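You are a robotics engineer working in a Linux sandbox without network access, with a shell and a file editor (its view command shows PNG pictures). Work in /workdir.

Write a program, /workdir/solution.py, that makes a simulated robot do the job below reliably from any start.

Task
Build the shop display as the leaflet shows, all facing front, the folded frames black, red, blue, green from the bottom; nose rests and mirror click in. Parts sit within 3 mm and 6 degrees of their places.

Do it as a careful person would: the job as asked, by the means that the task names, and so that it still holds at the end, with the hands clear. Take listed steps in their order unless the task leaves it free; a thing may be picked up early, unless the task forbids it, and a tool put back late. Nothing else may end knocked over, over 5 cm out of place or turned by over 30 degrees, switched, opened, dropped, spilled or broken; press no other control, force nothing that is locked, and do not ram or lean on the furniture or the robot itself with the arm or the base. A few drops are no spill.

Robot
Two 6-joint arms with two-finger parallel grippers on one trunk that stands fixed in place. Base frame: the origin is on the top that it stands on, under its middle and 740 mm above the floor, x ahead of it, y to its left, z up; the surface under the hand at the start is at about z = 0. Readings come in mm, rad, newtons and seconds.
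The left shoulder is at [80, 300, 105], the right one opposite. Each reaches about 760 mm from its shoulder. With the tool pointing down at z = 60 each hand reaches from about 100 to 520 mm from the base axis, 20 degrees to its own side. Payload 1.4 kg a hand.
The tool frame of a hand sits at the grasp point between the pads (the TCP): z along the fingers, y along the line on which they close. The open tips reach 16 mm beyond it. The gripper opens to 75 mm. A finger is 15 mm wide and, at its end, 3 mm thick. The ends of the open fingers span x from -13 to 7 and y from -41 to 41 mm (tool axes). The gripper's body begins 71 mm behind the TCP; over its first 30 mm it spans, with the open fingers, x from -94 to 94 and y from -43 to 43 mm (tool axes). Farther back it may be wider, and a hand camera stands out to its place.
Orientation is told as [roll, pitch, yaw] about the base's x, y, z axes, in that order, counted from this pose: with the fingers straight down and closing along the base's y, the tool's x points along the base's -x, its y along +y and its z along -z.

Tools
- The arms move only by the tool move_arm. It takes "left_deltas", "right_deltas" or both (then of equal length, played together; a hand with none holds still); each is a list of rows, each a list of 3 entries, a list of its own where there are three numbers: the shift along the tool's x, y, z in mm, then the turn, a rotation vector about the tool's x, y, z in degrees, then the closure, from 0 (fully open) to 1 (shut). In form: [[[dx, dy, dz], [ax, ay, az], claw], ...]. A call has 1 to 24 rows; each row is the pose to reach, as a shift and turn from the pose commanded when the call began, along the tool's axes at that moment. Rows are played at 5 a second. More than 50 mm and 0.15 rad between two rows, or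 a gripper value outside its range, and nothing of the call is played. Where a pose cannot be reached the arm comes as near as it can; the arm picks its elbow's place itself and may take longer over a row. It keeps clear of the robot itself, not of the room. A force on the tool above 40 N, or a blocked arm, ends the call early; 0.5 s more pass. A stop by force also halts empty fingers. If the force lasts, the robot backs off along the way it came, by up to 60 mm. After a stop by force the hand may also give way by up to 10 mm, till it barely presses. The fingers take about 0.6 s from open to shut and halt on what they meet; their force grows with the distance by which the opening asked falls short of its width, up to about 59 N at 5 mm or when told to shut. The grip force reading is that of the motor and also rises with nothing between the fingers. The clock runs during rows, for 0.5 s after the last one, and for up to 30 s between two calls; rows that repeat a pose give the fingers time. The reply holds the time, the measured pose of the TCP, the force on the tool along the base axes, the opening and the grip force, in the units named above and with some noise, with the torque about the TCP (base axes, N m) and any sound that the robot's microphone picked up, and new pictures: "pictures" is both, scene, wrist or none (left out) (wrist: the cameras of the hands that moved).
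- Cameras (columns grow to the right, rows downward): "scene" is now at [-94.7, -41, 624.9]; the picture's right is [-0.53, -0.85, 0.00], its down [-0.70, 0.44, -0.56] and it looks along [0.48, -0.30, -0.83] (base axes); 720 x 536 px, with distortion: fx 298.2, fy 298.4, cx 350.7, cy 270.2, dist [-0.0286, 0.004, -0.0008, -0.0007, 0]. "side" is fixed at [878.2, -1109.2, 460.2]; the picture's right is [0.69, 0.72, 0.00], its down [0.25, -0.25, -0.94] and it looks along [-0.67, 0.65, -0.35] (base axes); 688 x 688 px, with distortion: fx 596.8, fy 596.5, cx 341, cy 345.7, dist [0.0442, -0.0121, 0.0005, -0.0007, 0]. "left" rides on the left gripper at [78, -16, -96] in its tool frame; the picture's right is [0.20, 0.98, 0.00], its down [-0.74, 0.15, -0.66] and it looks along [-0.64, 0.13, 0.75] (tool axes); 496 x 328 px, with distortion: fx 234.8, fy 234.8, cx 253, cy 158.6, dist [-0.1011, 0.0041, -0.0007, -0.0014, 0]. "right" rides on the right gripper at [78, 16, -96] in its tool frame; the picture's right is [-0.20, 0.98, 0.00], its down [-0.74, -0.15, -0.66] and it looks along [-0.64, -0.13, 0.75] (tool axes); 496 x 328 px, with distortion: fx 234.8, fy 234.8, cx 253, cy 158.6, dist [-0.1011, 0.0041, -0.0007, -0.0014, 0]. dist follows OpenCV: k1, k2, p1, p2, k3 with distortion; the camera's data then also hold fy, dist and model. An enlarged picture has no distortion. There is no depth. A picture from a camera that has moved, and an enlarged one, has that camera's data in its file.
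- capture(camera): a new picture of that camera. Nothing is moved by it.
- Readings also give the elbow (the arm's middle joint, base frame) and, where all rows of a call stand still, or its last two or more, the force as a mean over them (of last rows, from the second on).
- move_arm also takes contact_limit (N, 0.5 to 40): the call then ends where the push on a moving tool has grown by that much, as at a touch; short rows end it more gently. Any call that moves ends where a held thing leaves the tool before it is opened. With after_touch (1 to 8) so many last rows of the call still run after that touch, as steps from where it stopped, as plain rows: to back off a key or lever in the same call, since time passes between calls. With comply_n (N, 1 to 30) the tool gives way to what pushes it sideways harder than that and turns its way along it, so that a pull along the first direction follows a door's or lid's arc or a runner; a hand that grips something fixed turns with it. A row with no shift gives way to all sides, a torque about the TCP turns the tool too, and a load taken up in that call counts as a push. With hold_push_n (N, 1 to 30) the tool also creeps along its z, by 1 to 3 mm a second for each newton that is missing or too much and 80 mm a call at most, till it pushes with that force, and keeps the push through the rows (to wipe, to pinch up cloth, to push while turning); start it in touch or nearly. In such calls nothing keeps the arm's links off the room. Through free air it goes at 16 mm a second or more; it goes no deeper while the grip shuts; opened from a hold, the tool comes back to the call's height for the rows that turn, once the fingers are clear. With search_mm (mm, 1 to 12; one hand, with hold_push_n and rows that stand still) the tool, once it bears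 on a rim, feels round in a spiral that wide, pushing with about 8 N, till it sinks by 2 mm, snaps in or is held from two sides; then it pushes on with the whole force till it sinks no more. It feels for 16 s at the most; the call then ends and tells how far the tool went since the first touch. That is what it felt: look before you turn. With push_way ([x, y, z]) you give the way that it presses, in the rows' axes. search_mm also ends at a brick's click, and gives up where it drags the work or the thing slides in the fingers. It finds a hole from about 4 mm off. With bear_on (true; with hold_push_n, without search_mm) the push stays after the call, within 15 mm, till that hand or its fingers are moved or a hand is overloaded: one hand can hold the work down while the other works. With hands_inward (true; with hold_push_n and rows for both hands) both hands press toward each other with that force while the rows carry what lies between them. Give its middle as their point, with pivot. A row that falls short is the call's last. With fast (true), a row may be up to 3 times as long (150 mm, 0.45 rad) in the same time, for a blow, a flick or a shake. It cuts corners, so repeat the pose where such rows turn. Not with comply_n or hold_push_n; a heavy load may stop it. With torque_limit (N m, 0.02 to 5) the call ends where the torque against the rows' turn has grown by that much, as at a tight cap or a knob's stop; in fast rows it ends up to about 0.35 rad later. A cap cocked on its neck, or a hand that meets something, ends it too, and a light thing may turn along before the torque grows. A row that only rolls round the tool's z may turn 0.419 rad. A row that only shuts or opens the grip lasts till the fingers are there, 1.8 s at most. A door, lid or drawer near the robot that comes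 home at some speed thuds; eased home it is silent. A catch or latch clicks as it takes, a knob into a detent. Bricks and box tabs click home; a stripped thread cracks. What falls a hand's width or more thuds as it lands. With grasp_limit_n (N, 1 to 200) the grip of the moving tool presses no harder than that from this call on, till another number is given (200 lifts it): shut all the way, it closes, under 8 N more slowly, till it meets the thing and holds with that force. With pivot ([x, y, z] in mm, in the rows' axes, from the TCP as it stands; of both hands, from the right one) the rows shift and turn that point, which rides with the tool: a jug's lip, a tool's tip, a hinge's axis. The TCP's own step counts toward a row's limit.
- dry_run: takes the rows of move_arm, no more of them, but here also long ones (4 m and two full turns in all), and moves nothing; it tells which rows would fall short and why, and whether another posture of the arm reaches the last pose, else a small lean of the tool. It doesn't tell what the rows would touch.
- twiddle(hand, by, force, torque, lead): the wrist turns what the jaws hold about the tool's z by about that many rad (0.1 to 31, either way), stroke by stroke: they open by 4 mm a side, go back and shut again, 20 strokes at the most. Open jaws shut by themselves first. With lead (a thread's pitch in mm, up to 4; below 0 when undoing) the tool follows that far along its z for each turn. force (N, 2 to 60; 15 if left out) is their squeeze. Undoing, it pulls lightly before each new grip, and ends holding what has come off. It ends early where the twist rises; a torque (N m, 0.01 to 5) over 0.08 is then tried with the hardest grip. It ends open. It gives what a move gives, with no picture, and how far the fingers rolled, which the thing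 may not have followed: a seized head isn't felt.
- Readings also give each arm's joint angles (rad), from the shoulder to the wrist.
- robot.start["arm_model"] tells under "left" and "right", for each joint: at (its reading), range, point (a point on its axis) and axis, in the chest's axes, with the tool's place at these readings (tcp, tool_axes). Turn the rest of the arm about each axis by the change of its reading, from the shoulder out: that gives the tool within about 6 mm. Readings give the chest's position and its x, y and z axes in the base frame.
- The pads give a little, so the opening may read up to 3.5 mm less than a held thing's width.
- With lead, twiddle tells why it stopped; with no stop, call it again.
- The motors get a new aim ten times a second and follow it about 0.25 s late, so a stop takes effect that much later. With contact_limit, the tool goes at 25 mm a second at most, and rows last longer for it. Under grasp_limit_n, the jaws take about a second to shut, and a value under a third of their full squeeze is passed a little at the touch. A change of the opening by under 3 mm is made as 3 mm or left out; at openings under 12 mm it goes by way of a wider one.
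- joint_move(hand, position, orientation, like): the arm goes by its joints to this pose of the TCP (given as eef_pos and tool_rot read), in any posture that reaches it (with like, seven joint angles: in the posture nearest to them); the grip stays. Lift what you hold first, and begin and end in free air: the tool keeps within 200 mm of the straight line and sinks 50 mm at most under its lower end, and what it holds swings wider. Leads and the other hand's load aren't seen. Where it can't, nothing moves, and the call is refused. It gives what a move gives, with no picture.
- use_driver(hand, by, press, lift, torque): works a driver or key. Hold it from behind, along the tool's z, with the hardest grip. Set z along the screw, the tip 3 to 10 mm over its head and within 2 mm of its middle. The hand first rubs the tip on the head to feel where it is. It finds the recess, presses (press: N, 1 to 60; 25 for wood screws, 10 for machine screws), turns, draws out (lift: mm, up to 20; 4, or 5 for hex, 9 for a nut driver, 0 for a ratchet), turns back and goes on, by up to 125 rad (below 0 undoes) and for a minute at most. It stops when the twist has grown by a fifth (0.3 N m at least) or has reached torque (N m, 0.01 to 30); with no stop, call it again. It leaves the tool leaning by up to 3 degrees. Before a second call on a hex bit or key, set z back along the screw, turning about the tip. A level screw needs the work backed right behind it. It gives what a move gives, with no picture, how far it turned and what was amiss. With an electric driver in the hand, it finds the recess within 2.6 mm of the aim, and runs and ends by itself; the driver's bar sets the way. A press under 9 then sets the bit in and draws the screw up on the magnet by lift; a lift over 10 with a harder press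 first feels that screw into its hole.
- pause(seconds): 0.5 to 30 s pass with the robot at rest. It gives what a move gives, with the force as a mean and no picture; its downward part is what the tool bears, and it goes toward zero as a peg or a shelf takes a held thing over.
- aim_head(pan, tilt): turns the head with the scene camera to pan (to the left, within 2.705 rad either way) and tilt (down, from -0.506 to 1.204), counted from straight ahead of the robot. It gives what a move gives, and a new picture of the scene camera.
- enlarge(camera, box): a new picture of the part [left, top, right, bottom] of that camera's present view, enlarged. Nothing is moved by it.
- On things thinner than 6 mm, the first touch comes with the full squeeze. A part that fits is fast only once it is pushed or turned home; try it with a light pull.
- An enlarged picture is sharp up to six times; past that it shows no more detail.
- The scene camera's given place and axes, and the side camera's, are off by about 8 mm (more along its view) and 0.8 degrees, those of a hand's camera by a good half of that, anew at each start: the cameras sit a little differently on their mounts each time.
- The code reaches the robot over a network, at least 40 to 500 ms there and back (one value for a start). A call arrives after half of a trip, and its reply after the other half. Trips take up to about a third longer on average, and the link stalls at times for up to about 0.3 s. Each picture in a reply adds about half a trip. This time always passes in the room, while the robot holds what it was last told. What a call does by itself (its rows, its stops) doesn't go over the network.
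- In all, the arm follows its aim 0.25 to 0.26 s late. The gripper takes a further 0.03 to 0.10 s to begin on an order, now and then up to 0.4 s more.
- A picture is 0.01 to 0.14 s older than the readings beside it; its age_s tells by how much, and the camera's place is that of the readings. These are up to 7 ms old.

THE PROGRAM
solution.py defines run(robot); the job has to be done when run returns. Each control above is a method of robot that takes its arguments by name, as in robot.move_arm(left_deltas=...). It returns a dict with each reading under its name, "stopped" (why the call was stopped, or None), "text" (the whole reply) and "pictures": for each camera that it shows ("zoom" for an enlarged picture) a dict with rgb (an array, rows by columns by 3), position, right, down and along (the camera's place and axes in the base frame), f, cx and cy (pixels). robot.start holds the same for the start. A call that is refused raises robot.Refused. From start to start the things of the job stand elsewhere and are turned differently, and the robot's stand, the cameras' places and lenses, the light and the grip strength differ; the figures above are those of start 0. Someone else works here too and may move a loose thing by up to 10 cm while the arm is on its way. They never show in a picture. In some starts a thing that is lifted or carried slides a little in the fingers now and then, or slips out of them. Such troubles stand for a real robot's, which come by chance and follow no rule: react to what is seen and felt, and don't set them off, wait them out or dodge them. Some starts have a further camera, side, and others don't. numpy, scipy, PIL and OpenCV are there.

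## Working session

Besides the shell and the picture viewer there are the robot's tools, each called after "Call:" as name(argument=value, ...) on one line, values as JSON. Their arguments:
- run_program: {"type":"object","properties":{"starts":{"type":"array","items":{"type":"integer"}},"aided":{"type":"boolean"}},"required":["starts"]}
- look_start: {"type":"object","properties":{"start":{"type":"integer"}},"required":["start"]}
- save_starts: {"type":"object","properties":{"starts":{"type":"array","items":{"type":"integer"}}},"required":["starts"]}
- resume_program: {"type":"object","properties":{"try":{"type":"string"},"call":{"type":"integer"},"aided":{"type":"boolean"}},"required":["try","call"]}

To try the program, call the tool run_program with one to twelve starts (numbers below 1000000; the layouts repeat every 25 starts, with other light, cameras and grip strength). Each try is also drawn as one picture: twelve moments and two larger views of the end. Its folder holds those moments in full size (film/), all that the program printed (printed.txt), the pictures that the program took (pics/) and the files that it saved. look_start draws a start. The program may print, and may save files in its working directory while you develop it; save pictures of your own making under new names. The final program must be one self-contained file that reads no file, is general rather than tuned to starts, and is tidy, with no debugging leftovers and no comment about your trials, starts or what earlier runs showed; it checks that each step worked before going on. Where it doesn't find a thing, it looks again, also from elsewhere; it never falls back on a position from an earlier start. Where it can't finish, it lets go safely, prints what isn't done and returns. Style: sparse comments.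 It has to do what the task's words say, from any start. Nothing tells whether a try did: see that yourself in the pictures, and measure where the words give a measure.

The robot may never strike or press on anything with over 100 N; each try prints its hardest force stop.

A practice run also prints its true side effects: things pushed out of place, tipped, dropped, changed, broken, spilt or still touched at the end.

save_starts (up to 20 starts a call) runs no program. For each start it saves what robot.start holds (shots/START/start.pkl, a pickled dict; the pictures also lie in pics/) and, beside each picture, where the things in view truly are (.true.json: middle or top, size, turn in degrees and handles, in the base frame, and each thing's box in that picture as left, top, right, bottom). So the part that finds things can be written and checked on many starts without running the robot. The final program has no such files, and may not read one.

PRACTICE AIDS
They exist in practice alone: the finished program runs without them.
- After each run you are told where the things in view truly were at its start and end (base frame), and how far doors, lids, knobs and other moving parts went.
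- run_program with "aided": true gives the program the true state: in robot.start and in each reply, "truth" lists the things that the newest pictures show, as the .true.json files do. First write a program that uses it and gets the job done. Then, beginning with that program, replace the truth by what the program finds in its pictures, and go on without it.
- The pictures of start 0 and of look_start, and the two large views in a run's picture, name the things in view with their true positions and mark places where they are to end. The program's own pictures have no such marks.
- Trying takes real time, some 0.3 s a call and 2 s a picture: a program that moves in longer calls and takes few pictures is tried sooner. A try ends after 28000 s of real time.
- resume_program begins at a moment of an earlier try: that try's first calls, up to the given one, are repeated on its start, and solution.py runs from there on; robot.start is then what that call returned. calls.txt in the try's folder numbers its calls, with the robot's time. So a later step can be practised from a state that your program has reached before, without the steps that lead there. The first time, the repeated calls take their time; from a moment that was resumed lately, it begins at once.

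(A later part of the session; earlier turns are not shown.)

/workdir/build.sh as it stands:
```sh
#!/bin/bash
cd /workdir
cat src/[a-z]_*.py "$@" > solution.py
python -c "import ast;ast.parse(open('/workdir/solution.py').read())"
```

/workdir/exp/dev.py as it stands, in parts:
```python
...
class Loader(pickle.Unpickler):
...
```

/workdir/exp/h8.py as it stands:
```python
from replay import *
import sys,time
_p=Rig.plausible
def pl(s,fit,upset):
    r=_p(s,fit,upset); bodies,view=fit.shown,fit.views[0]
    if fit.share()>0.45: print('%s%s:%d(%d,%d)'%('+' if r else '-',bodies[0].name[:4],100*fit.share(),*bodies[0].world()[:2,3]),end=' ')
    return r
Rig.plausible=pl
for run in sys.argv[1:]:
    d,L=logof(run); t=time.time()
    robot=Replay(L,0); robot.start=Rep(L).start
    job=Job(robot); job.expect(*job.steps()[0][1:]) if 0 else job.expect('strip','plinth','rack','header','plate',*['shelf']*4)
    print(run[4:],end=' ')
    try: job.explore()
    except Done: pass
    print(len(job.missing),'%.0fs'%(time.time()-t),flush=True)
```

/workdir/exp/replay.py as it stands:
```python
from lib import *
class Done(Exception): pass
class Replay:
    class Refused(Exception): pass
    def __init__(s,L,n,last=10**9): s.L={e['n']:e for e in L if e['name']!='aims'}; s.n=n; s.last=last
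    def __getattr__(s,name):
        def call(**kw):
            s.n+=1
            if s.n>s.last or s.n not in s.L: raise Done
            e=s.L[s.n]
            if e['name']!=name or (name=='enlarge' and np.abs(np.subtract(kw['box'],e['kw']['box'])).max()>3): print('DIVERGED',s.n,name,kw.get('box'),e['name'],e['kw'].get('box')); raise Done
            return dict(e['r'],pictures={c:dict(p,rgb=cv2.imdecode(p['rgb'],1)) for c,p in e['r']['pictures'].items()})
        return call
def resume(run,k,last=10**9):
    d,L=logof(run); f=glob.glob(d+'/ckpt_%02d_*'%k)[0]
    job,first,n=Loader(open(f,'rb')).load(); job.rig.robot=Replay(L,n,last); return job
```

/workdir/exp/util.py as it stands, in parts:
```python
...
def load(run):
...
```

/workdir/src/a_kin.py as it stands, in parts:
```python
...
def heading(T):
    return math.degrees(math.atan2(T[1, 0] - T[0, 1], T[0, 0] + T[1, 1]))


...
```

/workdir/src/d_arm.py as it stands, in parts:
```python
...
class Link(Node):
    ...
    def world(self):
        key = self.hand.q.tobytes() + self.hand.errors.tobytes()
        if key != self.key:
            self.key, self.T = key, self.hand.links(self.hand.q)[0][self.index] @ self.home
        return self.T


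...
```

```bash
cd /workdir; echo "Belief.doubt=lambda s,*a: 0" >> exp/lib.py; for f in runs/0{33,34,35,36,37,38,39,40}*/say.txt; do grep -H "trouble\|GAVE\|note found . \(shelf\|plinth\|rest\|panel\|rack\|strip\|header\|plate\)" $f | sed 's/runs.//; s/.say.txt//' | cut -c1-140; done | awk '{k=$0; sub(/:[0-9]+/,"",k); if(k!=p) print; p=k}'
```

```text
033_start75:466 trouble the rest does not sit well
033_start76:554 trouble the right arm was stopped: stopped in row 8 (right hand): the held thing left the tool; the commanded pose is now th
033_start76:578 note found 0 plate [118.24  -6.07  -0.07] -0.81
033_start76:588 trouble no grip reaches the plate
033_start76:593 note GAVE UP
033_start77:225 trouble the right arm was stopped: stopped in row 6 (right hand): the held thing left the tool; the commanded pose is now th
033_start77:234 note found 0 shelf [261.84 -25.91   0.67] -0.67
033_start77:284 trouble the shelf is not where it was seen
033_start77:294 note found 0 shelf [119.14 -48.58   0.69] 0.57
033_start77:304 trouble no room for the left arm where it is to go
033_start77:309 note GAVE UP
033_start78:516 trouble no grip reaches the plate
033_start78:522 note GAVE UP
033_start80:12 note found 1 rack [ 280.12 -537.39    0.01] -0.56
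033_start80:221 trouble the shelf is not where it was seen
033_start80:227 note found 0 shelf [355.21 -94.82   1.02] -4.91
033_start80:506 trouble the rest does not sit well
033_start81:494 trouble the rest does not sit well
033_start81:866 note GAVE UP
034_start101:40 trouble the plinth is not where it was seen
034_start101:45 trouble <<run_path>.Node object at 0x7fd6ad723590>
034_start101:70 note GAVE UP
034_start102:129 trouble the shelf is not where it was seen
034_start102:134 note found 0 shelf [ 409.31 -109.8     0.92] -9.90
034_start103:125 trouble the shelf is not where it was seen
034_start103:130 note found 0 shelf [402.61 -37.57   0.68] 1.70
034_start103:500 trouble the right arm was stopped: stopped in row 4 (right hand): the held thing left the tool; the commanded pose is now t
034_start106:180 trouble the shelf is not where it was seen
034_start106:197 note found 1 shelf [336.04 -54.44  -1.63] 1.18
034_start84:250 trouble the shelf is not where it was seen
034_start84:258 note found 0 shelf [187.76 -82.27   1.33] 0.08
034_start84:306 trouble the shelf is not where it was seen
034_start84:323 note found 1 shelf [ 292.69 -116.92   -0.52] 1.31
034_start84:483 trouble the right arm was stopped: stopped in row 15 (right hand): the held thing left the tool; the commanded pose is now t
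034_start84:584 trouble could not find: rest
034_start84:681 note GAVE UP
034_start85:709 trouble the header does not sit well
034_start85:904 trouble the mirror does not go in
034_start85:1221 trouble the header is not where it was put
034_start86:12 note found 1 rack [ 292.34 -523.16    0.02] 0.97
034_start86:191 trouble the shelf is not where it was seen
034_start86:196 note found 0 shelf [259.68 -66.67   0.97] 2.74
034_start86:245 trouble the shelf is not where it was seen
034_start86:262 note found 1 shelf [412.9  -74.13   0.04] 13.00
034_start86:860 trouble the mirror does not go in
035_start100:27 note found 3 header holder [121.98 -70.81  -0.08] -0.31
035_start100:70 trouble the plinth is not where it was seen
035_start100:85 note found 0 plinth [ 315.91 -330.46   19.98] -1.51
037_start108:12 note found 1 rack [ 282.29 -531.94    0.01] -0.09
037_start108:237 trouble the shelf is not where it was seen
037_start108:254 note found 1 shelf [340.65 -69.95  -2.61] -9.14
037_start108:310 trouble the right arm was stopped: stopped in row 10 (right hand): the held thing left the tool; the commanded pose is now 
037_start108:319 note found 0 shelf [ 271.13 -106.45   -0.52] -0.43
037_start132:165 trouble the right arm was stopped: stopped in row 8 (right hand): the held thing left the tool; the commanded pose is now t
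037_start132:174 note found 0 shelf [271.46 -60.72  -0.22] 7.54
037_start132:227 trouble the shelf is not where it was seen
037_start132:232 note found 0 shelf [352.57 -69.05   0.4 ] -1.62
037_start132:724 trouble the red is not where it was put
038_start15:140 trouble the shelf is not where it was seen
038_start15:145 note found 0 shelf [411.86 -94.79   0.44] -2.86
038_start16:616 trouble the red is not where it was put
038_start17:1092 trouble the red does not go in
038_start18:130 trouble the shelf is not where it was seen
038_start18:148 note found 1 shelf [408.75 -90.34   0.81] -2.65
038_start21:37 trouble the right arm was stopped: stopped in row 13 (right hand): the held thing left the tool; the commanded pose is now th
038_start21:147 trouble could not find: panel
038_start21:243 note GAVE UP
038_start22:216 trouble the shelf is not where it was seen
038_start22:225 note found 0 shelf [181.67 -74.63   0.61] -0.14
038_start22:229 trouble no room for the right arm where it is to go
038_start22:234 note GAVE UP
038_start23:655 trouble the red is not where it was put
039_start150:153 trouble the right arm was stopped: stopped in row 5 (right hand): the held thing left the tool; the commanded pose is now t
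039_start150:162 note found 0 shelf [353.59 -74.28   0.11] -2.19
039_start151:45 trouble the plinth is not where it was seen
039_start151:60 note found 0 plinth [ 245.14 -328.37   19.97] -0.28
039_start151:329 trouble the right arm was stopped: stopped in row 5 (right hand): the held thing left the tool; the commanded pose is now t
039_start151:338 note found 0 shelf [192.45 -74.12   0.21] 2.97
039_start152:252 trouble the shelf is not where it was seen
039_start152:282 note found 2 shelf [282.98 -70.39  -0.29] 7.04
039_start160:209 trouble the shelf is not where it was seen
039_start160:214 note found 0 shelf [ 266.98 -114.55   -0.03] 2.97
040_start164:176 trouble the right arm was stopped: stopped in row 7 (right hand): the held thing left the tool; the commanded pose is now t
040_start164:185 note found 0 shelf [ 378.93 -121.15    0.11] -2.87
040_start166:358 trouble the right arm was stopped: stopped in row 2 (right hand): the force on the tool passed its limit at 40 N (the readi
040_start166:742 trouble no clear way for the left arm
040_start167:212 trouble the shelf is not where it was seen
040_start167:217 note found 0 shelf [ 270.13 -119.66   -5.6 ] 2.18
040_start167:224 trouble no grip reaches the shelf
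040_start167:229 note GAVE UP
040_start169:605 trouble the red is not where it was putgrep: runs/036*/say.txt: No such file or directory
```

```bash
cd /workdir/exp; (python h8.py 040_start162 040_start163 040_start164 040_start165 040_start166 040_start168 > ../tmp/a.txt 2>&1 & python h8.py 040_start169 040_start170 040_start171 040_start172 040_start173 039_start150 > ../tmp/b.txt 2>&1; wait); cat ../tmp/a.txt ../tmp/b.txt | cut -c1-420; python rf.py 040_start169 | cut -c1-200; for r in 040_start162 040_start168; do grep "found" ../runs/$r/say.txt; done
```

```text
start162 +stri:84(280,104) +plin:94(299,-313) +rack:98(281,-528) +head:98(114,-61) +plat:100(114,-685) +shel:93(191,-69) +shel:91(344,-51) +shel:96(421,-51) +shel:86(276,-69) 0 32s
start163 +stri:87(284,96) +plin:100(291,-344) +rack:96(273,-532) +head:96(114,-57) +plat:100(106,-685) +shel:87(259,-56) +shel:97(340,-78) +shel:98(430,-42) +shel:92(172,-74) 0 31s
start164 +stri:84(275,100) +plin:99(292,-300) +rack:97(282,-524) +head:92(106,-61) +plat:100(119,-685) +shel:87(258,-51) +shel:90(331,-42) +shel:93(397,-51) +shel:97(169,-51) 0 31s
start165 +stri:84(277,87) +plin:98(301,-309) +rack:72(280,-559) +head:96(114,-73) +plat:96(110,-690) +shel:85(339,-73) +shel:95(177,-69) +shel:85(259,-51) +shel:98(434,-51) 0 32s
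start166 +stri:83(272,95) +plin:98(273,-318) +rack:76(280,-558) +head:99(110,-70) +plat:100(110,-694) +shel:87(258,-69) +shel:98(411,-60) +shel:95(173,-74) +shel:85(326,-65) 0 33s
start168 +stri:83(275,95) +plin:99(277,-330) +rack:80(269,-540) +head:98(106,-65) +plat:96(106,-690) +shel:87(241,-69) +shel:98(331,-47) +shel:98(425,-74) +shel:91(173,-82) 0 31s
start169 +stri:83(300,86) +plin:100(310,-309) +rack:94(288,-559) +head:99(123,-77) +plat:95(115,-695) +shel:96(344,-73) +shel:98(421,-73) +shel:87(263,-69) +shel:89(191,-73) 0 28s
start170 +stri:83(293,92) +plin:98(314,-314) +rack:99(290,-536) +head:99(123,-68) +plat:94(123,-689) +shel:85(339,-61) +shel:98(439,-60) +shel:89(200,-47) +shel:86(264,-60) 0 30s
start171 +stri:85(277,101) +plin:98(296,-309) +rack:98(285,-531) +head:99(114,-60) +plat:98(114,-681) +shel:98(416,-42) +shel:86(191,-59) +shel:86(258,-64) +shel:98(331,-51) 0 30s
start172 +stri:84(276,104) +plin:100(282,-313) +rack:90(287,-524) +head:98(114,-65) +plat:98(123,-686) +shel:94(182,-64) +shel:87(331,-64) +shel:87(259,-47) +shel:98(435,-60) 0 32s
start173 +stri:86(269,92) +plin:99(273,-327) +rack:81(281,-548) +head:99(114,-69) +plat:91(119,-694) +shel:98(425,-69) +shel:86(330,-55) +shel:84(200,-51) +shel:85(259,-55) 0 32s
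start150 +stri:84(266,89) +plin:99(309,-326) +rack:96(273,-533) +head:94(110,-65) +plat:100(106,-686) +shel:96(397,-78) +shel:90(190,-60) +shel:87(272,-74) +shel:85(331,-61) 0 29s
## 040_start169 15 605 623 note found 1 red [ 214.08 -129.4    -0.32] 90.18
trouble: the red is not where it should be
    trial [ 517.5  -256.26    6.27] [  1.23   1.83 -92.67] red:3,3/130 False
    trial [ 513.48 -254.62    3.28] [ 1.25  0.66 60.55] red:3,3/119 False
    trial [ 474.96 -228.75   10.54] [ 1.87  3.44 65.11] red:5,5/112 False
    trial [ 483.88 -234.51   -1.11] [ 0.18  0.   94.03] red:0,0/136 False
    trial [ 517.58 -241.65    5.48] [ 1.17  1.15 84.06] red:2,2/136 False
    trial [ 70.51 117.76   0.78] [  0.33   0.7  143.12] red:0,1/246 False
  -> False red [ 70. 115.   0.]
    trial [ 214.04 -129.5     0.55] [ 0.7   0.31 90.4 ] red:96,96/172 True
  -> True red [ 214.26 -129.19    0.28]
527 note found 1 black [ 227.8  -716.88   -0.  ] 6.97
536 note found 1 blue [ 180.59 -709.73    0.01] -8.77
550 note found 2 red [ 427.06 -666.56   -0.01] 5.87
551 note found 2 green [ 285.6 -733.8    0. ] 14.01
495 note found 1 black [ 323.38 -700.94    0.01] 8.57
496 note found 1 red [ 450.93 -710.29   -0.01] 3.38
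497 note found 1 blue [ 220.6  -729.32   -0.  ] -12.12
503 note found 1 green [ 398.79 -707.82   -0.  ] 11.02
```

```bash
cd /workdir/exp; cat > rk.py <<'E'
from lib import *
import sys
for run in sys.argv[1:]:
    d=glob.glob(f'/workdir/runs/{run}*')[0]
    out=[]
    for f in sorted(glob.glob(d+'/state_*.pkl'))[:9]:
        try: rig=Loader(open(f,'rb')).load()[0]
        except Exception as e: continue
        r=[t for t in rig.things if t.name=='rack']
        p=[t for t in rig.things if t.name=='plate holder']
        if r: out.append('%d:(%.0f,%.0f,%.0f|%.0f)'%(int(f[-8:-4]),*r[0].world()[:2,3],heading(r[0].world()),p[0].world()[1,3]))
    print(run[4:],*out)
E
python rk.py 040_start16{2,3,4,5,6,8,9} 040_start17{0,1,2,3} 039_start15{0,1,2,3,4,5,6,7,8,9}; sed -n 1,14p ../runs/040_start165/say.txt | cut -c1-220
```

```text
start162 7:(284,-528,-0|-684) 10:(281,-529,-0|-685) 15:(279,-532,0|-689) 18:(275,-534,-0|-689) 24:(269,-533,-0|-688) 29:(270,-533,-0|-688) 36:(269,-533,-0|-688) 41:(270,-533,-0|-688)
start163 7:(279,-528,-1|-682) 10:(280,-529,-1|-682) 15:(278,-536,-1|-689) 18:(281,-537,-1|-690) 24:(279,-535,-1|-689) 28:(279,-535,-1|-689) 36:(279,-535,-1|-689) 41:(280,-535,-1|-689)
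start164 7:(285,-526,1|-684) 10:(285,-528,0|-684) 15:(284,-531,0|-687) 18:(281,-531,0|-687) 24:(276,-529,-0|-685) 30:(277,-528,-0|-685) 37:(277,-529,-0|-685) 42:(277,-528,0|-685)
start165 7:(281,-538,-1|-693) 10:(282,-534,-0|-688) 15:(281,-535,-0|-689) 18:(289,-531,-0|-687) 24:(297,-529,0|-686) 31:(301,-528,1|-687) 39:(301,-528,1|-687) 45:(301,-528,1|-687)
start166 7:(280,-538,-0|-694) 10:(280,-533,-0|-689) 15:(279,-531,0|-687) 18:(286,-531,0|-688) 24:(289,-530,1|-687) 28:(289,-529,1|-687) 37:(289,-529,1|-687) 43:(289,-529,1|-687)
start168 7:(277,-534,-0|-689) 10:(277,-529,0|-685) 15:(276,-530,0|-687) 18:(284,-528,0|-685) 24:(296,-527,1|-686) 29:(297,-527,1|-686) 36:(297,-527,1|-687) 42:(298,-527,1|-687)
start169 7:(287,-543,-1|-696) 10:(284,-532,-0|-687) 15:(282,-532,-0|-687) 18:(278,-534,-0|-689) 24:(275,-536,-1|-690) 30:(276,-535,-0|-691) 37:(276,-535,-0|-691) 42:(276,-535,-0|-691)
start170 7:(294,-533,-0|-688) 10:(292,-532,0|-688) 15:(292,-530,0|-687) 18:(288,-532,0|-688) 24:(278,-531,-0|-686) 29:(276,-531,-0|-685) 38:(276,-531,-0|-685) 43:(276,-531,-0|-686)
start171 7:(284,-525,-0|-681) 10:(286,-528,-0|-684) 15:(286,-526,-0|-681) 18:(281,-529,-1|-684) 24:(275,-531,-1|-685) 28:(275,-531,-1|-685) 35:(275,-531,-1|-685) 40:(275,-530,-1|-685)
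start172 7:(291,-528,1|-686) 10:(294,-530,0|-687) 15:(294,-529,0|-685) 18:(295,-529,0|-686) 24:(300,-529,0|-686) 28:(304,-528,1|-686) 35:(304,-528,1|-687) 41:(304,-528,1|-687)
start173 7:(286,-535,0|-691) 10:(286,-533,1|-692) 15:(284,-527,0|-684) 18:(294,-528,1|-686) 24:(294,-524,1|-682) 29:(294,-522,1|-681) 36:(295,-522,1|-681) 42:(295,-522,1|-681)
start150 7:(278,-533,-1|-687) 10:(283,-534,-1|-687) 15:(285,-533,-1|-686) 18:(279,-534,-1|-686) 24:(278,-534,-1|-686) 28:(280,-534,-1|-686) 35:(280,-534,-1|-687) 40:(280,-534,-1|-687)
start151 7:(282,-541,-0|-696) 10:(283,-534,-0|-690) 15:(283,-532,-0|-687) 18:(271,-534,-1|-688) 24:(264,-534,-1|-686) 29:(262,-534,-1|-686) 40:(261,-534,-1|-687) 45:(262,-534,-1|-687)
start152 7:(297,-535,-0|-690) 10:(296,-532,1|-689) 15:(297,-527,0|-683) 18:(289,-530,-0|-686) 24:(283,-531,-0|-685) 29:(281,-530,-0|-685) 36:(281,-530,-0|-685) 41:(281,-530,-0|-685)
start153 7:(284,-533,-1|-687) 10:(287,-532,-1|-685) 15:(288,-533,-1|-686) 18:(290,-534,-1|-687) 24:(290,-533,-1|-686) 28:(290,-532,-1|-686) 38:(290,-533,-1|-687) 43:(291,-532,-1|-686)
start154 7:(282,-534,0|-690) 10:(284,-534,0|-691) 15:(284,-529,-0|-685) 18:(293,-529,0|-686) 24:(297,-527,1|-685) 28:(299,-527,1|-685) 37:(299,-527,1|-686) 42:(299,-527,1|-686)
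start155 7:(290,-531,-0|-687) 10:(290,-531,-0|-687) 15:(289,-530,-0|-685) 18:(286,-531,-0|-686) 24:(290,-532,-0|-688) 29:(292,-531,0|-688) 40:(291,-532,0|-688) 45:(291,-531,0|-688)
start156 7:(287,-530,-0|-685) 10:(287,-530,-1|-684) 15:(285,-532,-0|-687) 18:(282,-534,-1|-687) 24:(282,-533,-1|-688) 30:(282,-533,-1|-688) 37:(283,-533,-0|-688) 42:(283,-533,-0|-688)
start157 7:(287,-537,0|-693) 10:(288,-535,0|-692) 15:(287,-532,0|-689) 18:(287,-533,0|-689) 24:(291,-532,0|-689) 28:(291,-532,0|-690) 38:(291,-532,0|-690) 44:(291,-532,0|-690)
start158 7:(297,-526,-0|-681) 10:(297,-527,-1|-681) 15:(297,-530,-1|-684) 18:(288,-533,-1|-686) 24:(286,-534,-1|-687) 29:(287,-533,-1|-687) 37:(287,-534,-1|-687) 42:(287,-533,-1|-687)
start159 7:(294,-535,1|-693) 10:(296,-535,1|-694) 15:(295,-527,1|-685) 18:(289,-530,0|-687) 24:(287,-530,0|-686) 28:(285,-529,0|-685) 35:(285,-529,0|-685) 41:(285,-529,0|-685)
0   look 0.1s finger:87/39 finger:100/37
0   look 0.0s finger:99/33 finger:96/35
0 == 0 expect strip plinth rack header plate shelf shelf shelf shelf
0 == 1 calibrate
7   look 0.5s strip:86/72 rest:84/12 rest:95/12 rest:91/11 plinth:100/45 shelf:66/57 shelf:60/44 shelf:84/91 shelf:90/45
10   look 0.5s plinth:98/86 header:80/41 shelf:86/52 shelf:67/76 shelf:60/49 shelf:94/97
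15   look 0.4s strip:98/102 rest:93/12 rest:91/11 rest:91/11 plinth:99/124 shelf:80/118 shelf:97/80 shelf:92/80
18   look 0.5s strip:75/30 plinth:100/133 rack:100/40 panel:100/55 shelf:64/32 shelf:51/52 shelf:91/60 shelf:72/23
18 == 2 install panel 0
18 plan panel 7.00 [ 294.88 -557.27   16.02]
24   look 0.8s plinth:91/159 rack:66/102 panel:95/267 panel:94/319 plate :98/40
31   look 0.7s plinth:85/175 rack:71/95 panel:94/283 panel:94/327 plate :98/40
34 grasp panel [-0.1 0.1 0.9 | -0.3 0.2 -0.3]
35 closed 7.30
```

```bash
cd /workdir; ./build.sh exp/dev.py; rm -rf old/src_041; cp -r src old/src_041; df -h /workdir | tail -1
```

```text
/dev/vda        252G   20G   63G  24% /
```

Call:
run_program(starts=[175,176,177,178,179,180,181,182,183,184,185,186])

```text
start 175: the program ran to its end; ended at 1941 s after 961 calls; force stops 0; side effects: none; picture: runs/041_start175/film.png
truly, at the start (base frame, mm): display plinth middle [316.0, -324.0, 10.0], turned 90.0 degrees; stepped side panel middle [283.0, -558.0, 91.0], turned 90.0 degrees; stepped side panel middle [283.0, -502.0, 91.0], turned 90.0 degrees; display shelf middle [400.0, -73.0, 6.0], turned 90.0 degrees; new square frame middle [275.0, -717.0, 21.0], turned 95.0 degrees; display shelf middle [336.0, -60.0, 6.0], turned 90.0 degrees; new oval frame middle [434.0, -629.0, 20.0], turned 92.0 degrees; display shelf middle [274.0, -72.0, 6.0], turned 89.0 degrees; new round frame middle [227.0, -694.0, 23.0], turned 79.0 degrees; display shelf middle [193.0, -58.0, 6.0], turned 88.0 degrees; new square frame middle [362.0, -717.0, 21.0], turned 94.0 degrees; header board middle [115.0, -65.0, 38.0], turned 90.0 degrees; name plate middle [115.0, -685.0, 21.0], turned 90.0 degrees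; nose rest middle [205.0, 95.0, 20.0], turned 90.0 degrees; nose rest middle [270.0, 95.0, 20.0], turned 90.0 degrees; nose rest middle [335.0, 95.0, 20.0], turned 90.0 degrees
truly, at the end (base frame, mm): display plinth middle [316.0, -324.0, 10.0], turned 90.0 degrees; stepped side panel middle [304.0, -422.0, 95.0], turned 90.0 degrees; stepped side panel middle [305.0, -256.0, 95.0], turned 90.0 degrees; display shelf middle [410.0, -340.0, 42.0], turned 90.0 degrees; new square frame middle [417.0, -341.0, 63.0], turned 90.0 degrees; display shelf middle [351.0, -340.0, 72.0], turned 90.0 degrees; new oval frame middle [359.0, -341.0, 92.0], turned 89.0 degrees; display shelf middle [293.0, -339.0, 102.0], turned 90.0 degrees; new round frame middle [301.0, -340.0, 125.0], turned 89.0 degrees; display shelf middle [236.0, -339.0, 132.0], turned 90.0 degrees; new square frame middle [243.0, -339.0, 153.0], turned 89.0 degrees; header board middle [189.0, -338.0, 194.0], turned 90.0 degrees; name plate middle [448.0, -341.0, 25.0], turned 90.0 degrees; nose rest middle [363.0, -340.0, 78.0], turned 89.0 degrees; nose rest middle [422.0, -340.0, 48.0], turned 89.0 degrees; nose rest middle [248.0, -339.0, 138.0], turned 90.0 degrees
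the display is built

start 176: the program ran to its end; ended at 2003 s after 985 calls; force stops 0; side effects: none; picture: runs/041_start176/film.png
truly, at the start (base frame, mm): display plinth middle [313.0, -344.0, 10.0], turned 90.0 degrees; stepped side panel middle [283.0, -558.0, 91.0], turned 90.0 degrees; stepped side panel middle [283.0, -502.0, 91.0], turned 90.0 degrees; display shelf middle [420.0, -84.0, 6.0], turned 81.0 degrees; new square frame middle [236.0, -670.0, 21.0], turned 89.0 degrees; display shelf middle [325.0, -82.0, 6.0], turned 88.0 degrees; new oval frame middle [430.0, -654.0, 20.0], turned 90.0 degrees; display shelf middle [262.0, -60.0, 6.0], turned 90.0 degrees; new round frame middle [193.0, -688.0, 23.0], turned 91.0 degrees; display shelf middle [188.0, -67.0, 6.0], turned 93.0 degrees; new square frame middle [331.0, -733.0, 21.0], turned 59.0 degrees; header board middle [115.0, -65.0, 38.0], turned 90.0 degrees; name plate middle [115.0, -685.0, 21.0], turned 90.0 degrees; nose rest middle [205.0, 95.0, 20.0], turned 90.0 degrees; nose rest middle [270.0, 95.0, 20.0], turned 90.0 degrees; nose rest middle [335.0, 95.0, 20.0], turned 90.0 degrees
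truly, at the end (base frame, mm): display plinth middle [313.0, -344.0, 10.0], turned 90.0 degrees; stepped side panel middle [300.0, -442.0, 95.0], turned 90.0 degrees; stepped side panel middle [301.0, -276.0, 95.0], turned 90.0 degrees; display shelf middle [406.0, -360.0, 42.0], turned 90.0 degrees; new square frame middle [413.0, -360.0, 63.0], turned 90.0 degrees; display shelf middle [348.0, -359.0, 72.0], turned 90.0 degrees; new oval frame middle [355.0, -360.0, 92.0], turned 90.0 degrees; display shelf middle [290.0, -359.0, 102.0], turned 90.0 degrees; new round frame middle [298.0, -359.0, 125.0], turned 89.0 degrees; display shelf middle [232.0, -359.0, 132.0], turned 90.0 degrees; new square frame middle [240.0, -359.0, 153.0], turned 90.0 degrees; header board middle [185.0, -358.0, 194.0], turned 90.0 degrees; name plate middle [444.0, -360.0, 25.0], turned 90.0 degrees; nose rest middle [302.0, -359.0, 108.0], turned 89.0 degrees; nose rest middle [360.0, -359.0, 78.0], turned 89.0 degrees; nose rest middle [418.0, -360.0, 48.0], turned 90.0 degrees
the display is built

start 177: the program ran to its end; ended at 1830 s after 952 calls; force stops 0; side effects: none; picture: runs/041_start177/film.png
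truly, at the start (base frame, mm): display plinth middle [272.0, -322.0, 10.0], turned 86.0 degrees; stepped side panel middle [283.0, -558.0, 91.0], turned 90.0 degrees; stepped side panel middle [283.0, -502.0, 91.0], turned 90.0 degrees; display shelf middle [415.0, -53.0, 6.0], turned 81.0 degrees; new square frame middle [235.0, -694.0, 21.0], turned 94.0 degrees; display shelf middle [328.0, -81.0, 6.0], turned 88.0 degrees; new oval frame middle [386.0, -671.0, 20.0], turned 80.0 degrees; display shelf middle [257.0, -40.0, 6.0], turned 89.0 degrees; new round frame middle [165.0, -667.0, 23.0], turned 80.0 degrees; display shelf middle [186.0, -80.0, 6.0], turned 92.0 degrees; new square frame middle [309.0, -719.0, 21.0], turned 101.0 degrees; header board middle [115.0, -65.0, 38.0], turned 90.0 degrees; name plate middle [115.0, -685.0, 21.0], turned 90.0 degrees; nose rest middle [205.0, 95.0, 20.0], turned 90.0 degrees; nose rest middle [270.0, 95.0, 20.0], turned 90.0 degrees; nose rest middle [335.0, 95.0, 20.0], turned 90.0 degrees
truly, at the end (base frame, mm): display plinth middle [299.0, -341.0, 10.0], turned 92.0 degrees; stepped side panel middle [291.0, -439.0, 95.0], turned 92.0 degrees; stepped side panel middle [286.0, -273.0, 95.0], turned 92.0 degrees; display shelf middle [335.0, -354.0, 72.0], turned 92.0 degrees; new square frame middle [401.0, -353.0, 63.0], turned 92.0 degrees; display shelf middle [393.0, -353.0, 42.0], turned 92.0 degrees; new oval frame middle [343.0, -355.0, 92.0], turned 92.0 degrees; display shelf middle [277.0, -357.0, 102.0], turned 92.0 degrees; new round frame middle [284.0, -356.0, 125.0], turned 92.0 degrees; display shelf middle [219.0, -358.0, 132.0], turned 92.0 degrees; new square frame middle [227.0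, -357.0, 153.0], turned 92.0 degrees; header board middle [172.0, -359.0, 194.0], turned 92.0 degrees; name plate middle [432.0, -352.0, 25.0], turned 92.0 degrees; nose rest middle [347.0, -354.0, 78.0], turned 91.0 degrees; nose rest middle [405.0, -353.0, 48.0], turned 91.0 degrees; nose rest middle [231.0, -357.0, 138.0], turned 92.0 degrees
the display is built

start 178: the program ran to its end; ended at 1750 s after 942 calls; force stops 0; side effects: none; picture: runs/041_start178/film.png
truly, at the start (base frame, mm): display plinth middle [308.0, -345.0, 10.0], turned 87.0 degrees; stepped side panel middle [283.0, -558.0, 91.0], turned 90.0 degrees; stepped side panel middle [283.0, -502.0, 91.0], turned 90.0 degrees; display shelf middle [413.0, -79.0, 6.0], turned 92.0 degrees; new square frame middle [183.0, -691.0, 21.0], turned 75.0 degrees; display shelf middle [328.0, -63.0, 6.0], turned 91.0 degrees; new oval frame middle [421.0, -715.0, 20.0], turned 113.0 degrees; display shelf middle [255.0, -45.0, 6.0], turned 94.0 degrees; new round frame middle [237.0, -717.0, 23.0], turned 91.0 degrees; display shelf middle [171.0, -66.0, 6.0], turned 87.0 degrees; new square frame middle [330.0, -725.0, 21.0], turned 106.0 degrees; header board middle [115.0, -65.0, 38.0], turned 90.0 degrees; name plate middle [115.0, -685.0, 21.0], turned 90.0 degrees; nose rest middle [205.0, 95.0, 20.0], turned 90.0 degrees; nose rest middle [270.0, 95.0, 20.0], turned 90.0 degrees; nose rest middle [335.0, 95.0, 20.0], turned 90.0 degrees
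truly, at the end (base frame, mm): display plinth middle [308.0, -345.0, 10.0], turned 87.0 degrees; stepped side panel middle [291.0, -442.0, 95.0], turned 87.0 degrees; stepped side panel middle [301.0, -276.0, 95.0], turned 87.0 degrees; display shelf middle [401.0, -365.0, 42.0], turned 87.0 degrees; new square frame middle [409.0, -366.0, 63.0], turned 87.0 degrees; display shelf middle [343.0, -362.0, 72.0], turned 87.0 degrees; new oval frame middle [351.0, -363.0, 92.0], turned 86.0 degrees; display shelf middle [227.0, -355.0, 132.0], turned 87.0 degrees; new round frame middle [292.0, -358.0, 125.0], turned 87.0 degrees; display shelf middle [285.0, -358.0, 102.0], turned 87.0 degrees; new square frame middle [235.0, -356.0, 153.0], turned 85.0 degrees; header board middle [180.0, -352.0, 194.0], turned 87.0 degrees; name plate middle [439.0, -368.0, 25.0], turned 87.0 degrees; nose rest middle [355.0, -363.0, 78.0], turned 86.0 degrees; nose rest middle [413.0, -366.0, 48.0], turned 86.0 degrees; nose rest middle [239.0, -356.0, 138.0], turned 87.0 degrees
the display is built

start 179: the program ran to its end; ended at 1986 s after 1008 calls; force stops 0; side effects: none; picture: runs/041_start179/film.png
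truly, at the start (base frame, mm): display plinth middle [302.0, -313.0, 10.0], turned 87.0 degrees; stepped side panel middle [283.0, -558.0, 91.0], turned 90.0 degrees; stepped side panel middle [283.0, -502.0, 91.0], turned 90.0 degrees; display shelf middle [438.0, -61.0, 6.0], turned 92.0 degrees; new square frame middle [289.0, -734.0, 21.0], turned 72.0 degrees; display shelf middle [371.0, -51.0, 6.0], turned 87.0 degrees; new oval frame middle [425.0, -647.0, 20.0], turned 82.0 degrees; display shelf middle [277.0, -45.0, 6.0], turned 90.0 degrees; new round frame middle [200.0, -668.0, 23.0], turned 67.0 degrees; display shelf middle [211.0, -73.0, 6.0], turned 93.0 degrees; new square frame middle [363.0, -723.0, 21.0], turned 73.0 degrees; header board middle [115.0, -65.0, 38.0], turned 90.0 degrees; name plate middle [115.0, -685.0, 21.0], turned 90.0 degrees; nose rest middle [205.0, 95.0, 20.0], turned 90.0 degrees; nose rest middle [270.0, 95.0, 20.0], turned 90.0 degrees; nose rest middle [335.0, 95.0, 20.0], turned 90.0 degrees
truly, at the end (base frame, mm): display plinth middle [302.0, -341.0, 10.0], turned 91.0 degrees; stepped side panel middle [289.0, -274.0, 95.0], turned 91.0 degrees; stepped side panel middle [291.0, -440.0, 95.0], turned 91.0 degrees; display shelf middle [395.0, -355.0, 42.0], turned 91.0 degrees; new square frame middle [403.0, -355.0, 63.0], turned 90.0 degrees; display shelf middle [337.0, -356.0, 72.0], turned 91.0 degrees; new oval frame middle [345.0, -355.0, 92.0], turned 91.0 degrees; display shelf middle [279.0, -357.0, 102.0], turned 91.0 degrees; new round frame middle [286.0, -356.0, 125.0], turned 91.0 degrees; display shelf middle [221.0, -357.0, 132.0], turned 91.0 degrees; new square frame middle [229.0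, -358.0, 153.0], turned 90.0 degrees; header board middle [174.0, -358.0, 194.0], turned 91.0 degrees; name plate middle [434.0, -355.0, 25.0], turned 91.0 degrees; nose rest middle [349.0, -355.0, 78.0], turned 91.0 degrees; nose rest middle [407.0, -355.0, 48.0], turned 90.0 degrees; nose rest middle [233.0, -357.0, 138.0], turned 91.0 degrees
the display is built

start 180: the program ran to its end; ended at 1705 s after 966 calls; force stops 0; side effects: none; picture: runs/041_start180/film.png
truly, at the start (base frame, mm): display plinth middle [294.0, -319.0, 10.0], turned 85.0 degrees; stepped side panel middle [283.0, -558.0, 91.0], turned 90.0 degrees; stepped side panel middle [283.0, -502.0, 91.0], turned 90.0 degrees; display shelf middle [432.0, -68.0, 6.0], turned 89.0 degrees; new square frame middle [273.0, -665.0, 21.0], turned 87.0 degrees; display shelf middle [357.0, -72.0, 6.0], turned 86.0 degrees; new oval frame middle [424.0, -660.0, 20.0], turned 89.0 degrees; display shelf middle [270.0, -70.0, 6.0], turned 97.0 degrees; new round frame middle [205.0, -673.0, 23.0], turned 74.0 degrees; display shelf middle [187.0, -74.0, 6.0], turned 95.0 degrees; new square frame middle [377.0, -720.0, 21.0], turned 98.0 degrees; header board middle [115.0, -65.0, 38.0], turned 90.0 degrees; name plate middle [115.0, -685.0, 21.0], turned 90.0 degrees; nose rest middle [205.0, 95.0, 20.0], turned 90.0 degrees; nose rest middle [270.0, 95.0, 20.0], turned 90.0 degrees; nose rest middle [335.0, 95.0, 20.0], turned 90.0 degrees
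truly, at the end (base frame, mm): display plinth middle [295.0, -343.0, 10.0], turned 92.0 degrees; stepped side panel middle [286.0, -441.0, 95.0], turned 92.0 degrees; stepped side panel middle [281.0, -275.0, 95.0], turned 92.0 degrees; display shelf middle [389.0, -355.0, 42.0], turned 92.0 degrees; new square frame middle [397.0, -355.0, 63.0], turned 92.0 degrees; display shelf middle [331.0, -357.0, 72.0], turned 92.0 degrees; new oval frame middle [339.0, -357.0, 92.0], turned 92.0 degrees; display shelf middle [273.0, -358.0, 102.0], turned 92.0 degrees; new round frame middle [280.0, -359.0, 125.0], turned 92.0 degrees; display shelf middle [215.0, -360.0, 132.0], turned 92.0 degrees; new square frame middle [222.0, -360.0, 153.0], turned 92.0 degrees; header board middle [168.0, -361.0, 194.0], turned 92.0 degrees; name plate middle [428.0, -354.0, 25.0], turned 92.0 degrees; nose rest middle [343.0, -356.0, 78.0], turned 92.0 degrees; nose rest middle [401.0, -355.0, 48.0], turned 92.0 degrees; nose rest middle [227.0, -360.0, 138.0], turned 93.0 degrees
the display is built

start 181: the program ran to its end; ended at 1787 s after 933 calls; force stops 0; side effects: none; picture: runs/041_start181/film.png
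truly, at the start (base frame, mm): display plinth middle [305.0, -325.0, 10.0], turned 92.0 degrees; stepped side panel middle [283.0, -558.0, 91.0], turned 90.0 degrees; stepped side panel middle [283.0, -502.0, 91.0], turned 90.0 degrees; display shelf middle [403.0, -73.0, 6.0], turned 90.0 degrees; new square frame middle [269.0, -733.0, 21.0], turned 103.0 degrees; display shelf middle [333.0, -79.0, 6.0], turned 88.0 degrees; new oval frame middle [402.0, -738.0, 20.0], turned 96.0 degrees; display shelf middle [256.0, -68.0, 6.0], turned 93.0 degrees; new round frame middle [188.0, -692.0, 23.0], turned 102.0 degrees; display shelf middle [188.0, -60.0, 6.0], turned 90.0 degrees; new square frame middle [363.0, -665.0, 21.0], turned 90.0 degrees; header board middle [115.0, -65.0, 38.0], turned 90.0 degrees; name plate middle [115.0, -685.0, 21.0], turned 90.0 degrees; nose rest middle [205.0, 95.0, 20.0], turned 90.0 degrees; nose rest middle [270.0, 95.0, 20.0], turned 90.0 degrees; nose rest middle [335.0, 95.0, 20.0], turned 90.0 degrees
truly, at the end (base frame, mm): display plinth middle [305.0, -325.0, 10.0], turned 92.0 degrees; stepped side panel middle [296.0, -423.0, 95.0], turned 92.0 degrees; stepped side panel middle [291.0, -257.0, 95.0], turned 92.0 degrees; display shelf middle [399.0, -337.0, 42.0], turned 92.0 degrees; new square frame middle [407.0, -336.0, 63.0], turned 92.0 degrees; display shelf middle [341.0, -339.0, 72.0], turned 92.0 degrees; new oval frame middle [348.0, -338.0, 92.0], turned 92.0 degrees; display shelf middle [283.0, -340.0, 102.0], turned 92.0 degrees; new round frame middle [290.0, -341.0, 125.0], turned 92.0 degrees; display shelf middle [225.0, -342.0, 132.0], turned 92.0 degrees; new square frame middle [232.0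, -343.0, 153.0], turned 92.0 degrees; header board middle [177.0, -343.0, 194.0], turned 92.0 degrees; name plate middle [437.0, -335.0, 25.0], turned 92.0 degrees; nose rest middle [353.0, -338.0, 78.0], turned 92.0 degrees; nose rest middle [411.0, -336.0, 48.0], turned 92.0 degrees; nose rest middle [237.0, -342.0, 138.0], turned 91.0 degrees
the display is built

start 182: the program ran to its end; ended at 2144 s after 1060 calls; force stops 0; side effects: none; picture: runs/041_start182/film.png
truly, at the start (base frame, mm): display plinth middle [285.0, -322.0, 10.0], turned 96.0 degrees; stepped side panel middle [283.0, -558.0, 91.0], turned 90.0 degrees; stepped side panel middle [283.0, -502.0, 91.0], turned 90.0 degrees; display shelf middle [413.0, -63.0, 6.0], turned 88.0 degrees; new square frame middle [299.0, -712.0, 21.0], turned 84.0 degrees; display shelf middle [337.0, -67.0, 6.0], turned 89.0 degrees; new oval frame middle [442.0, -681.0, 20.0], turned 86.0 degrees; display shelf middle [261.0, -62.0, 6.0], turned 98.0 degrees; new round frame middle [203.0, -671.0, 23.0], turned 66.0 degrees; display shelf middle [181.0, -70.0, 6.0], turned 94.0 degrees; new square frame middle [375.0, -728.0, 21.0], turned 81.0 degrees; header board middle [115.0, -65.0, 38.0], turned 90.0 degrees; name plate middle [115.0, -685.0, 21.0], turned 90.0 degrees; nose rest middle [205.0, 95.0, 20.0], turned 90.0 degrees; nose rest middle [270.0, 95.0, 20.0], turned 90.0 degrees; nose rest middle [335.0, 95.0, 20.0], turned 90.0 degrees
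truly, at the end (base frame, mm): display plinth middle [285.0, -322.0, 10.0], turned 96.0 degrees; stepped side panel middle [266.0, -255.0, 95.0], turned 96.0 degrees; stepped side panel middle [284.0, -420.0, 95.0], turned 96.0 degrees; display shelf middle [264.0, -339.0, 102.0], turned 96.0 degrees; new square frame middle [387.0, -326.0, 63.0], turned 96.0 degrees; display shelf middle [379.0, -326.0, 42.0], turned 96.0 degrees; new oval frame middle [329.0, -332.0, 92.0], turned 96.0 degrees; display shelf middle [322.0, -332.0, 72.0], turned 96.0 degrees; new round frame middle [272.0, -338.0, 125.0], turned 96.0 degrees; display shelf middle [206.0, -345.0, 132.0], turned 96.0 degrees; new square frame middle [214.0, -345.0, 153.0], turned 96.0 degrees; header board middle [159.0, -349.0, 194.0], turned 96.0 degrees; name plate middle [418.0, -322.0, 25.0], turned 96.0 degrees; nose rest middle [334.0, -331.0, 78.0], turned 96.0 degrees; nose rest middle [391.0, -325.0, 48.0], turned 96.0 degrees; nose rest middle [218.0, -344.0, 138.0], turned 96.0 degrees
trouble: the red is not where it should be
the display is built

start 183: the program ran to its end; ended at 2361 s after 1023 calls; force stops 0; side effects: none; picture: runs/041_start183/film.png
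truly, at the start (base frame, mm): display plinth middle [298.0, -322.0, 10.0], turned 88.0 degrees; stepped side panel middle [283.0, -558.0, 91.0], turned 90.0 degrees; stepped side panel middle [283.0, -502.0, 91.0], turned 90.0 degrees; display shelf middle [429.0, -66.0, 6.0], turned 86.0 degrees; new square frame middle [277.0, -664.0, 21.0], turned 101.0 degrees; display shelf middle [338.0, -68.0, 6.0], turned 87.0 degrees; new oval frame middle [444.0, -627.0, 20.0], turned 86.0 degrees; display shelf middle [261.0, -42.0, 6.0], turned 85.0 degrees; new round frame middle [219.0, -663.0, 23.0], turned 102.0 degrees; display shelf middle [174.0, -38.0, 6.0], turned 90.0 degrees; new square frame middle [354.0, -701.0, 21.0], turned 100.0 degrees; header board middle [115.0, -65.0, 38.0], turned 90.0 degrees; name plate middle [115.0, -685.0, 21.0], turned 90.0 degrees; nose rest middle [205.0, 95.0, 20.0], turned 90.0 degrees; nose rest middle [270.0, 95.0, 20.0], turned 90.0 degrees; nose rest middle [335.0, 95.0, 20.0], turned 90.0 degrees
truly, at the end (base frame, mm): display plinth middle [296.0, -342.0, 10.0], turned 93.0 degrees; stepped side panel middle [290.0, -440.0, 95.0], turned 93.0 degrees; stepped side panel middle [281.0, -274.0, 95.0], turned 93.0 degrees; display shelf middle [391.0, -352.0, 42.0], turned 93.0 degrees; new square frame middle [398.0, -352.0, 63.0], turned 93.0 degrees; display shelf middle [332.0, -354.0, 72.0], turned 93.0 degrees; new oval frame middle [340.0, -354.0, 92.0], turned 93.0 degrees; display shelf middle [275.0, -357.0, 102.0], turned 93.0 degrees; new round frame middle [282.0, -356.0, 125.0], turned 93.0 degrees; display shelf middle [216.0, -360.0, 132.0], turned 93.0 degrees; new square frame middle [224.0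, -360.0, 153.0], turned 93.0 degrees; header board middle [170.0, -362.0, 194.0], turned 93.0 degrees; name plate middle [429.0, -350.0, 25.0], turned 93.0 degrees; nose rest middle [344.0, -354.0, 78.0], turned 93.0 degrees; nose rest middle [402.0, -351.0, 48.0], turned 93.0 degrees; nose rest middle [287.0, -357.0, 108.0], turned 93.0 degrees
the display is built

start 184: the program ran to its end; ended at 2586 s after 1246 calls; force stops 0; side effects: none; picture: runs/041_start184/film.png
truly, at the start (base frame, mm): display plinth middle [266.0, -331.0, 10.0], turned 89.0 degrees; stepped side panel middle [283.0, -558.0, 91.0], turned 90.0 degrees; stepped side panel middle [283.0, -502.0, 91.0], turned 90.0 degrees; display shelf middle [410.0, -67.0, 6.0], turned 96.0 degrees; new square frame middle [261.0, -698.0, 21.0], turned 71.0 degrees; display shelf middle [329.0, -76.0, 6.0], turned 85.0 degrees; new oval frame middle [420.0, -723.0, 20.0], turned 85.0 degrees; display shelf middle [256.0, -74.0, 6.0], turned 92.0 degrees; new round frame middle [185.0, -686.0, 23.0], turned 94.0 degrees; display shelf middle [188.0, -82.0, 6.0], turned 91.0 degrees; new square frame middle [362.0, -673.0, 21.0], turned 77.0 degrees; header board middle [115.0, -65.0, 38.0], turned 90.0 degrees; name plate middle [115.0, -685.0, 21.0], turned 90.0 degrees; nose rest middle [205.0, 95.0, 20.0], turned 90.0 degrees; nose rest middle [270.0, 95.0, 20.0], turned 90.0 degrees; nose rest middle [335.0, 95.0, 20.0], turned 90.0 degrees
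truly, at the end (base frame, mm): display plinth middle [298.0, -345.0, 10.0], turned 90.0 degrees; stepped side panel middle [286.0, -443.0, 95.0], turned 90.0 degrees; stepped side panel middle [286.0, -277.0, 95.0], turned 90.0 degrees; display shelf middle [391.0, -360.0, 42.0], turned 90.0 degrees; new square frame middle [399.0, -361.0, 63.0], turned 90.0 degrees; display shelf middle [333.0, -360.0, 72.0], turned 90.0 degrees; new oval frame middle [341.0, -360.0, 92.0], turned 90.0 degrees; display shelf middle [275.0, -360.0, 102.0], turned 90.0 degrees; new round frame middle [282.0, -359.0, 125.0], turned 90.0 degrees; display shelf middle [217.0, -360.0, 132.0], turned 90.0 degrees; new square frame middle [224.0, -361.0, 153.0], turned 89.0 degrees; header board middle [170.0, -360.0, 194.0], turned 90.0 degrees; name plate middle [430.0, -360.0, 25.0], turned 90.0 degrees; nose rest middle [345.0, -360.0, 78.0], turned 89.0 degrees; nose rest middle [403.0, -360.0, 48.0], turned 89.0 degrees; nose rest middle [229.0, -360.0, 138.0], turned 90.0 degrees
trouble: the header does not sit well
the display is built

start 185: the program ran to its end; ended at 2119 s after 1073 calls; force stops 0; side effects: none; picture: runs/041_start185/film.png
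truly, at the start (base frame, mm): display plinth middle [276.0, -339.0, 10.0], turned 94.0 degrees; stepped side panel middle [283.0, -558.0, 91.0], turned 90.0 degrees; stepped side panel middle [283.0, -502.0, 91.0], turned 90.0 degrees; display shelf middle [417.0, -81.0, 6.0], turned 82.0 degrees; new square frame middle [267.0, -687.0, 21.0], turned 73.0 degrees; display shelf middle [338.0, -42.0, 6.0], turned 91.0 degrees; new oval frame middle [439.0, -638.0, 20.0], turned 91.0 degrees; display shelf middle [269.0, -80.0, 6.0], turned 95.0 degrees; new round frame middle [205.0, -679.0, 23.0], turned 98.0 degrees; display shelf middle [177.0, -83.0, 6.0], turned 95.0 degrees; new square frame middle [358.0, -699.0, 21.0], turned 110.0 degrees; header board middle [115.0, -65.0, 38.0], turned 90.0 degrees; name plate middle [115.0, -685.0, 21.0], turned 90.0 degrees; nose rest middle [205.0, 95.0, 20.0], turned 90.0 degrees; nose rest middle [270.0, 95.0, 20.0], turned 90.0 degrees; nose rest middle [335.0, 95.0, 20.0], turned 90.0 degrees
truly, at the end (base frame, mm): display plinth middle [303.0, -341.0, 10.0], turned 93.0 degrees; stepped side panel middle [297.0, -440.0, 95.0], turned 93.0 degrees; stepped side panel middle [288.0, -274.0, 95.0], turned 93.0 degrees; display shelf middle [397.0, -351.0, 42.0], turned 93.0 degrees; new square frame middle [405.0, -351.0, 63.0], turned 93.0 degrees; display shelf middle [339.0, -354.0, 72.0], turned 93.0 degrees; new oval frame middle [347.0, -354.0, 92.0], turned 93.0 degrees; display shelf middle [282.0, -357.0, 102.0], turned 93.0 degrees; new round frame middle [289.0, -357.0, 125.0], turned 93.0 degrees; display shelf middle [223.0, -360.0, 132.0], turned 93.0 degrees; new square frame middle [231.0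, -360.0, 153.0], turned 94.0 degrees; header board middle [176.0, -361.0, 194.0], turned 93.0 degrees; name plate middle [436.0, -350.0, 25.0], turned 93.0 degrees; nose rest middle [351.0, -354.0, 78.0], turned 93.0 degrees; nose rest middle [409.0, -351.0, 48.0], turned 93.0 degrees; nose rest middle [235.0, -360.0, 138.0], turned 93.0 degrees
the display is built

start 186: the program ran to its end; ended at 2184 s after 1007 calls; force stops 0; side effects: none; picture: runs/041_start186/film.png
truly, at the start (base frame, mm): display plinth middle [285.0, -345.0, 10.0], turned 89.0 degrees; stepped side panel middle [283.0, -558.0, 91.0], turned 90.0 degrees; stepped side panel middle [283.0, -502.0, 91.0], turned 90.0 degrees; display shelf middle [432.0, -50.0, 6.0], turned 87.0 degrees; new square frame middle [308.0, -711.0, 21.0], turned 93.0 degrees; display shelf middle [340.0, -110.0, 6.0], turned 95.0 degrees; new oval frame middle [416.0, -703.0, 20.0], turned 118.0 degrees; display shelf middle [259.0, -69.0, 6.0], turned 92.0 degrees; new round frame middle [203.0, -668.0, 23.0], turned 83.0 degrees; display shelf middle [195.0, -48.0, 6.0], turned 90.0 degrees; new square frame middle [271.0, -738.0, 21.0], turned 93.0 degrees; header board middle [115.0, -65.0, 38.0], turned 90.0 degrees; name plate middle [115.0, -685.0, 21.0], turned 90.0 degrees; nose rest middle [205.0, 95.0, 20.0], turned 90.0 degrees; nose rest middle [270.0, 95.0, 20.0], turned 90.0 degrees; nose rest middle [335.0, 95.0, 20.0], turned 90.0 degrees
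truly, at the end (base frame, mm): display plinth middle [299.0, -345.0, 10.0], turned 91.0 degrees; stepped side panel middle [285.0, -277.0, 95.0], turned 91.0 degrees; stepped side panel middle [289.0, -443.0, 95.0], turned 91.0 degrees; display shelf middle [392.0, -357.0, 42.0], turned 91.0 degrees; new square frame middle [400.0, -357.0, 63.0], turned 92.0 degrees; display shelf middle [334.0, -359.0, 72.0], turned 91.0 degrees; new oval frame middle [342.0, -358.0, 92.0], turned 92.0 degrees; display shelf middle [276.0, -360.0, 102.0], turned 91.0 degrees; new round frame middle [284.0, -359.0, 125.0], turned 91.0 degrees; display shelf middle [219.0, -361.0, 132.0], turned 91.0 degrees; new square frame middle [226.0, -361.0, 153.0], turned 91.0 degrees; header board middle [172.0, -362.0, 194.0], turned 91.0 degrees; name plate middle [431.0, -357.0, 25.0], turned 91.0 degrees; nose rest middle [346.0, -358.0, 78.0], turned 91.0 degrees; nose rest middle [404.0, -357.0, 48.0], turned 92.0 degrees; nose rest middle [231.0, -361.0, 138.0], turned 91.0 degrees
trouble: the shelf is not where it should be
the display is built
```

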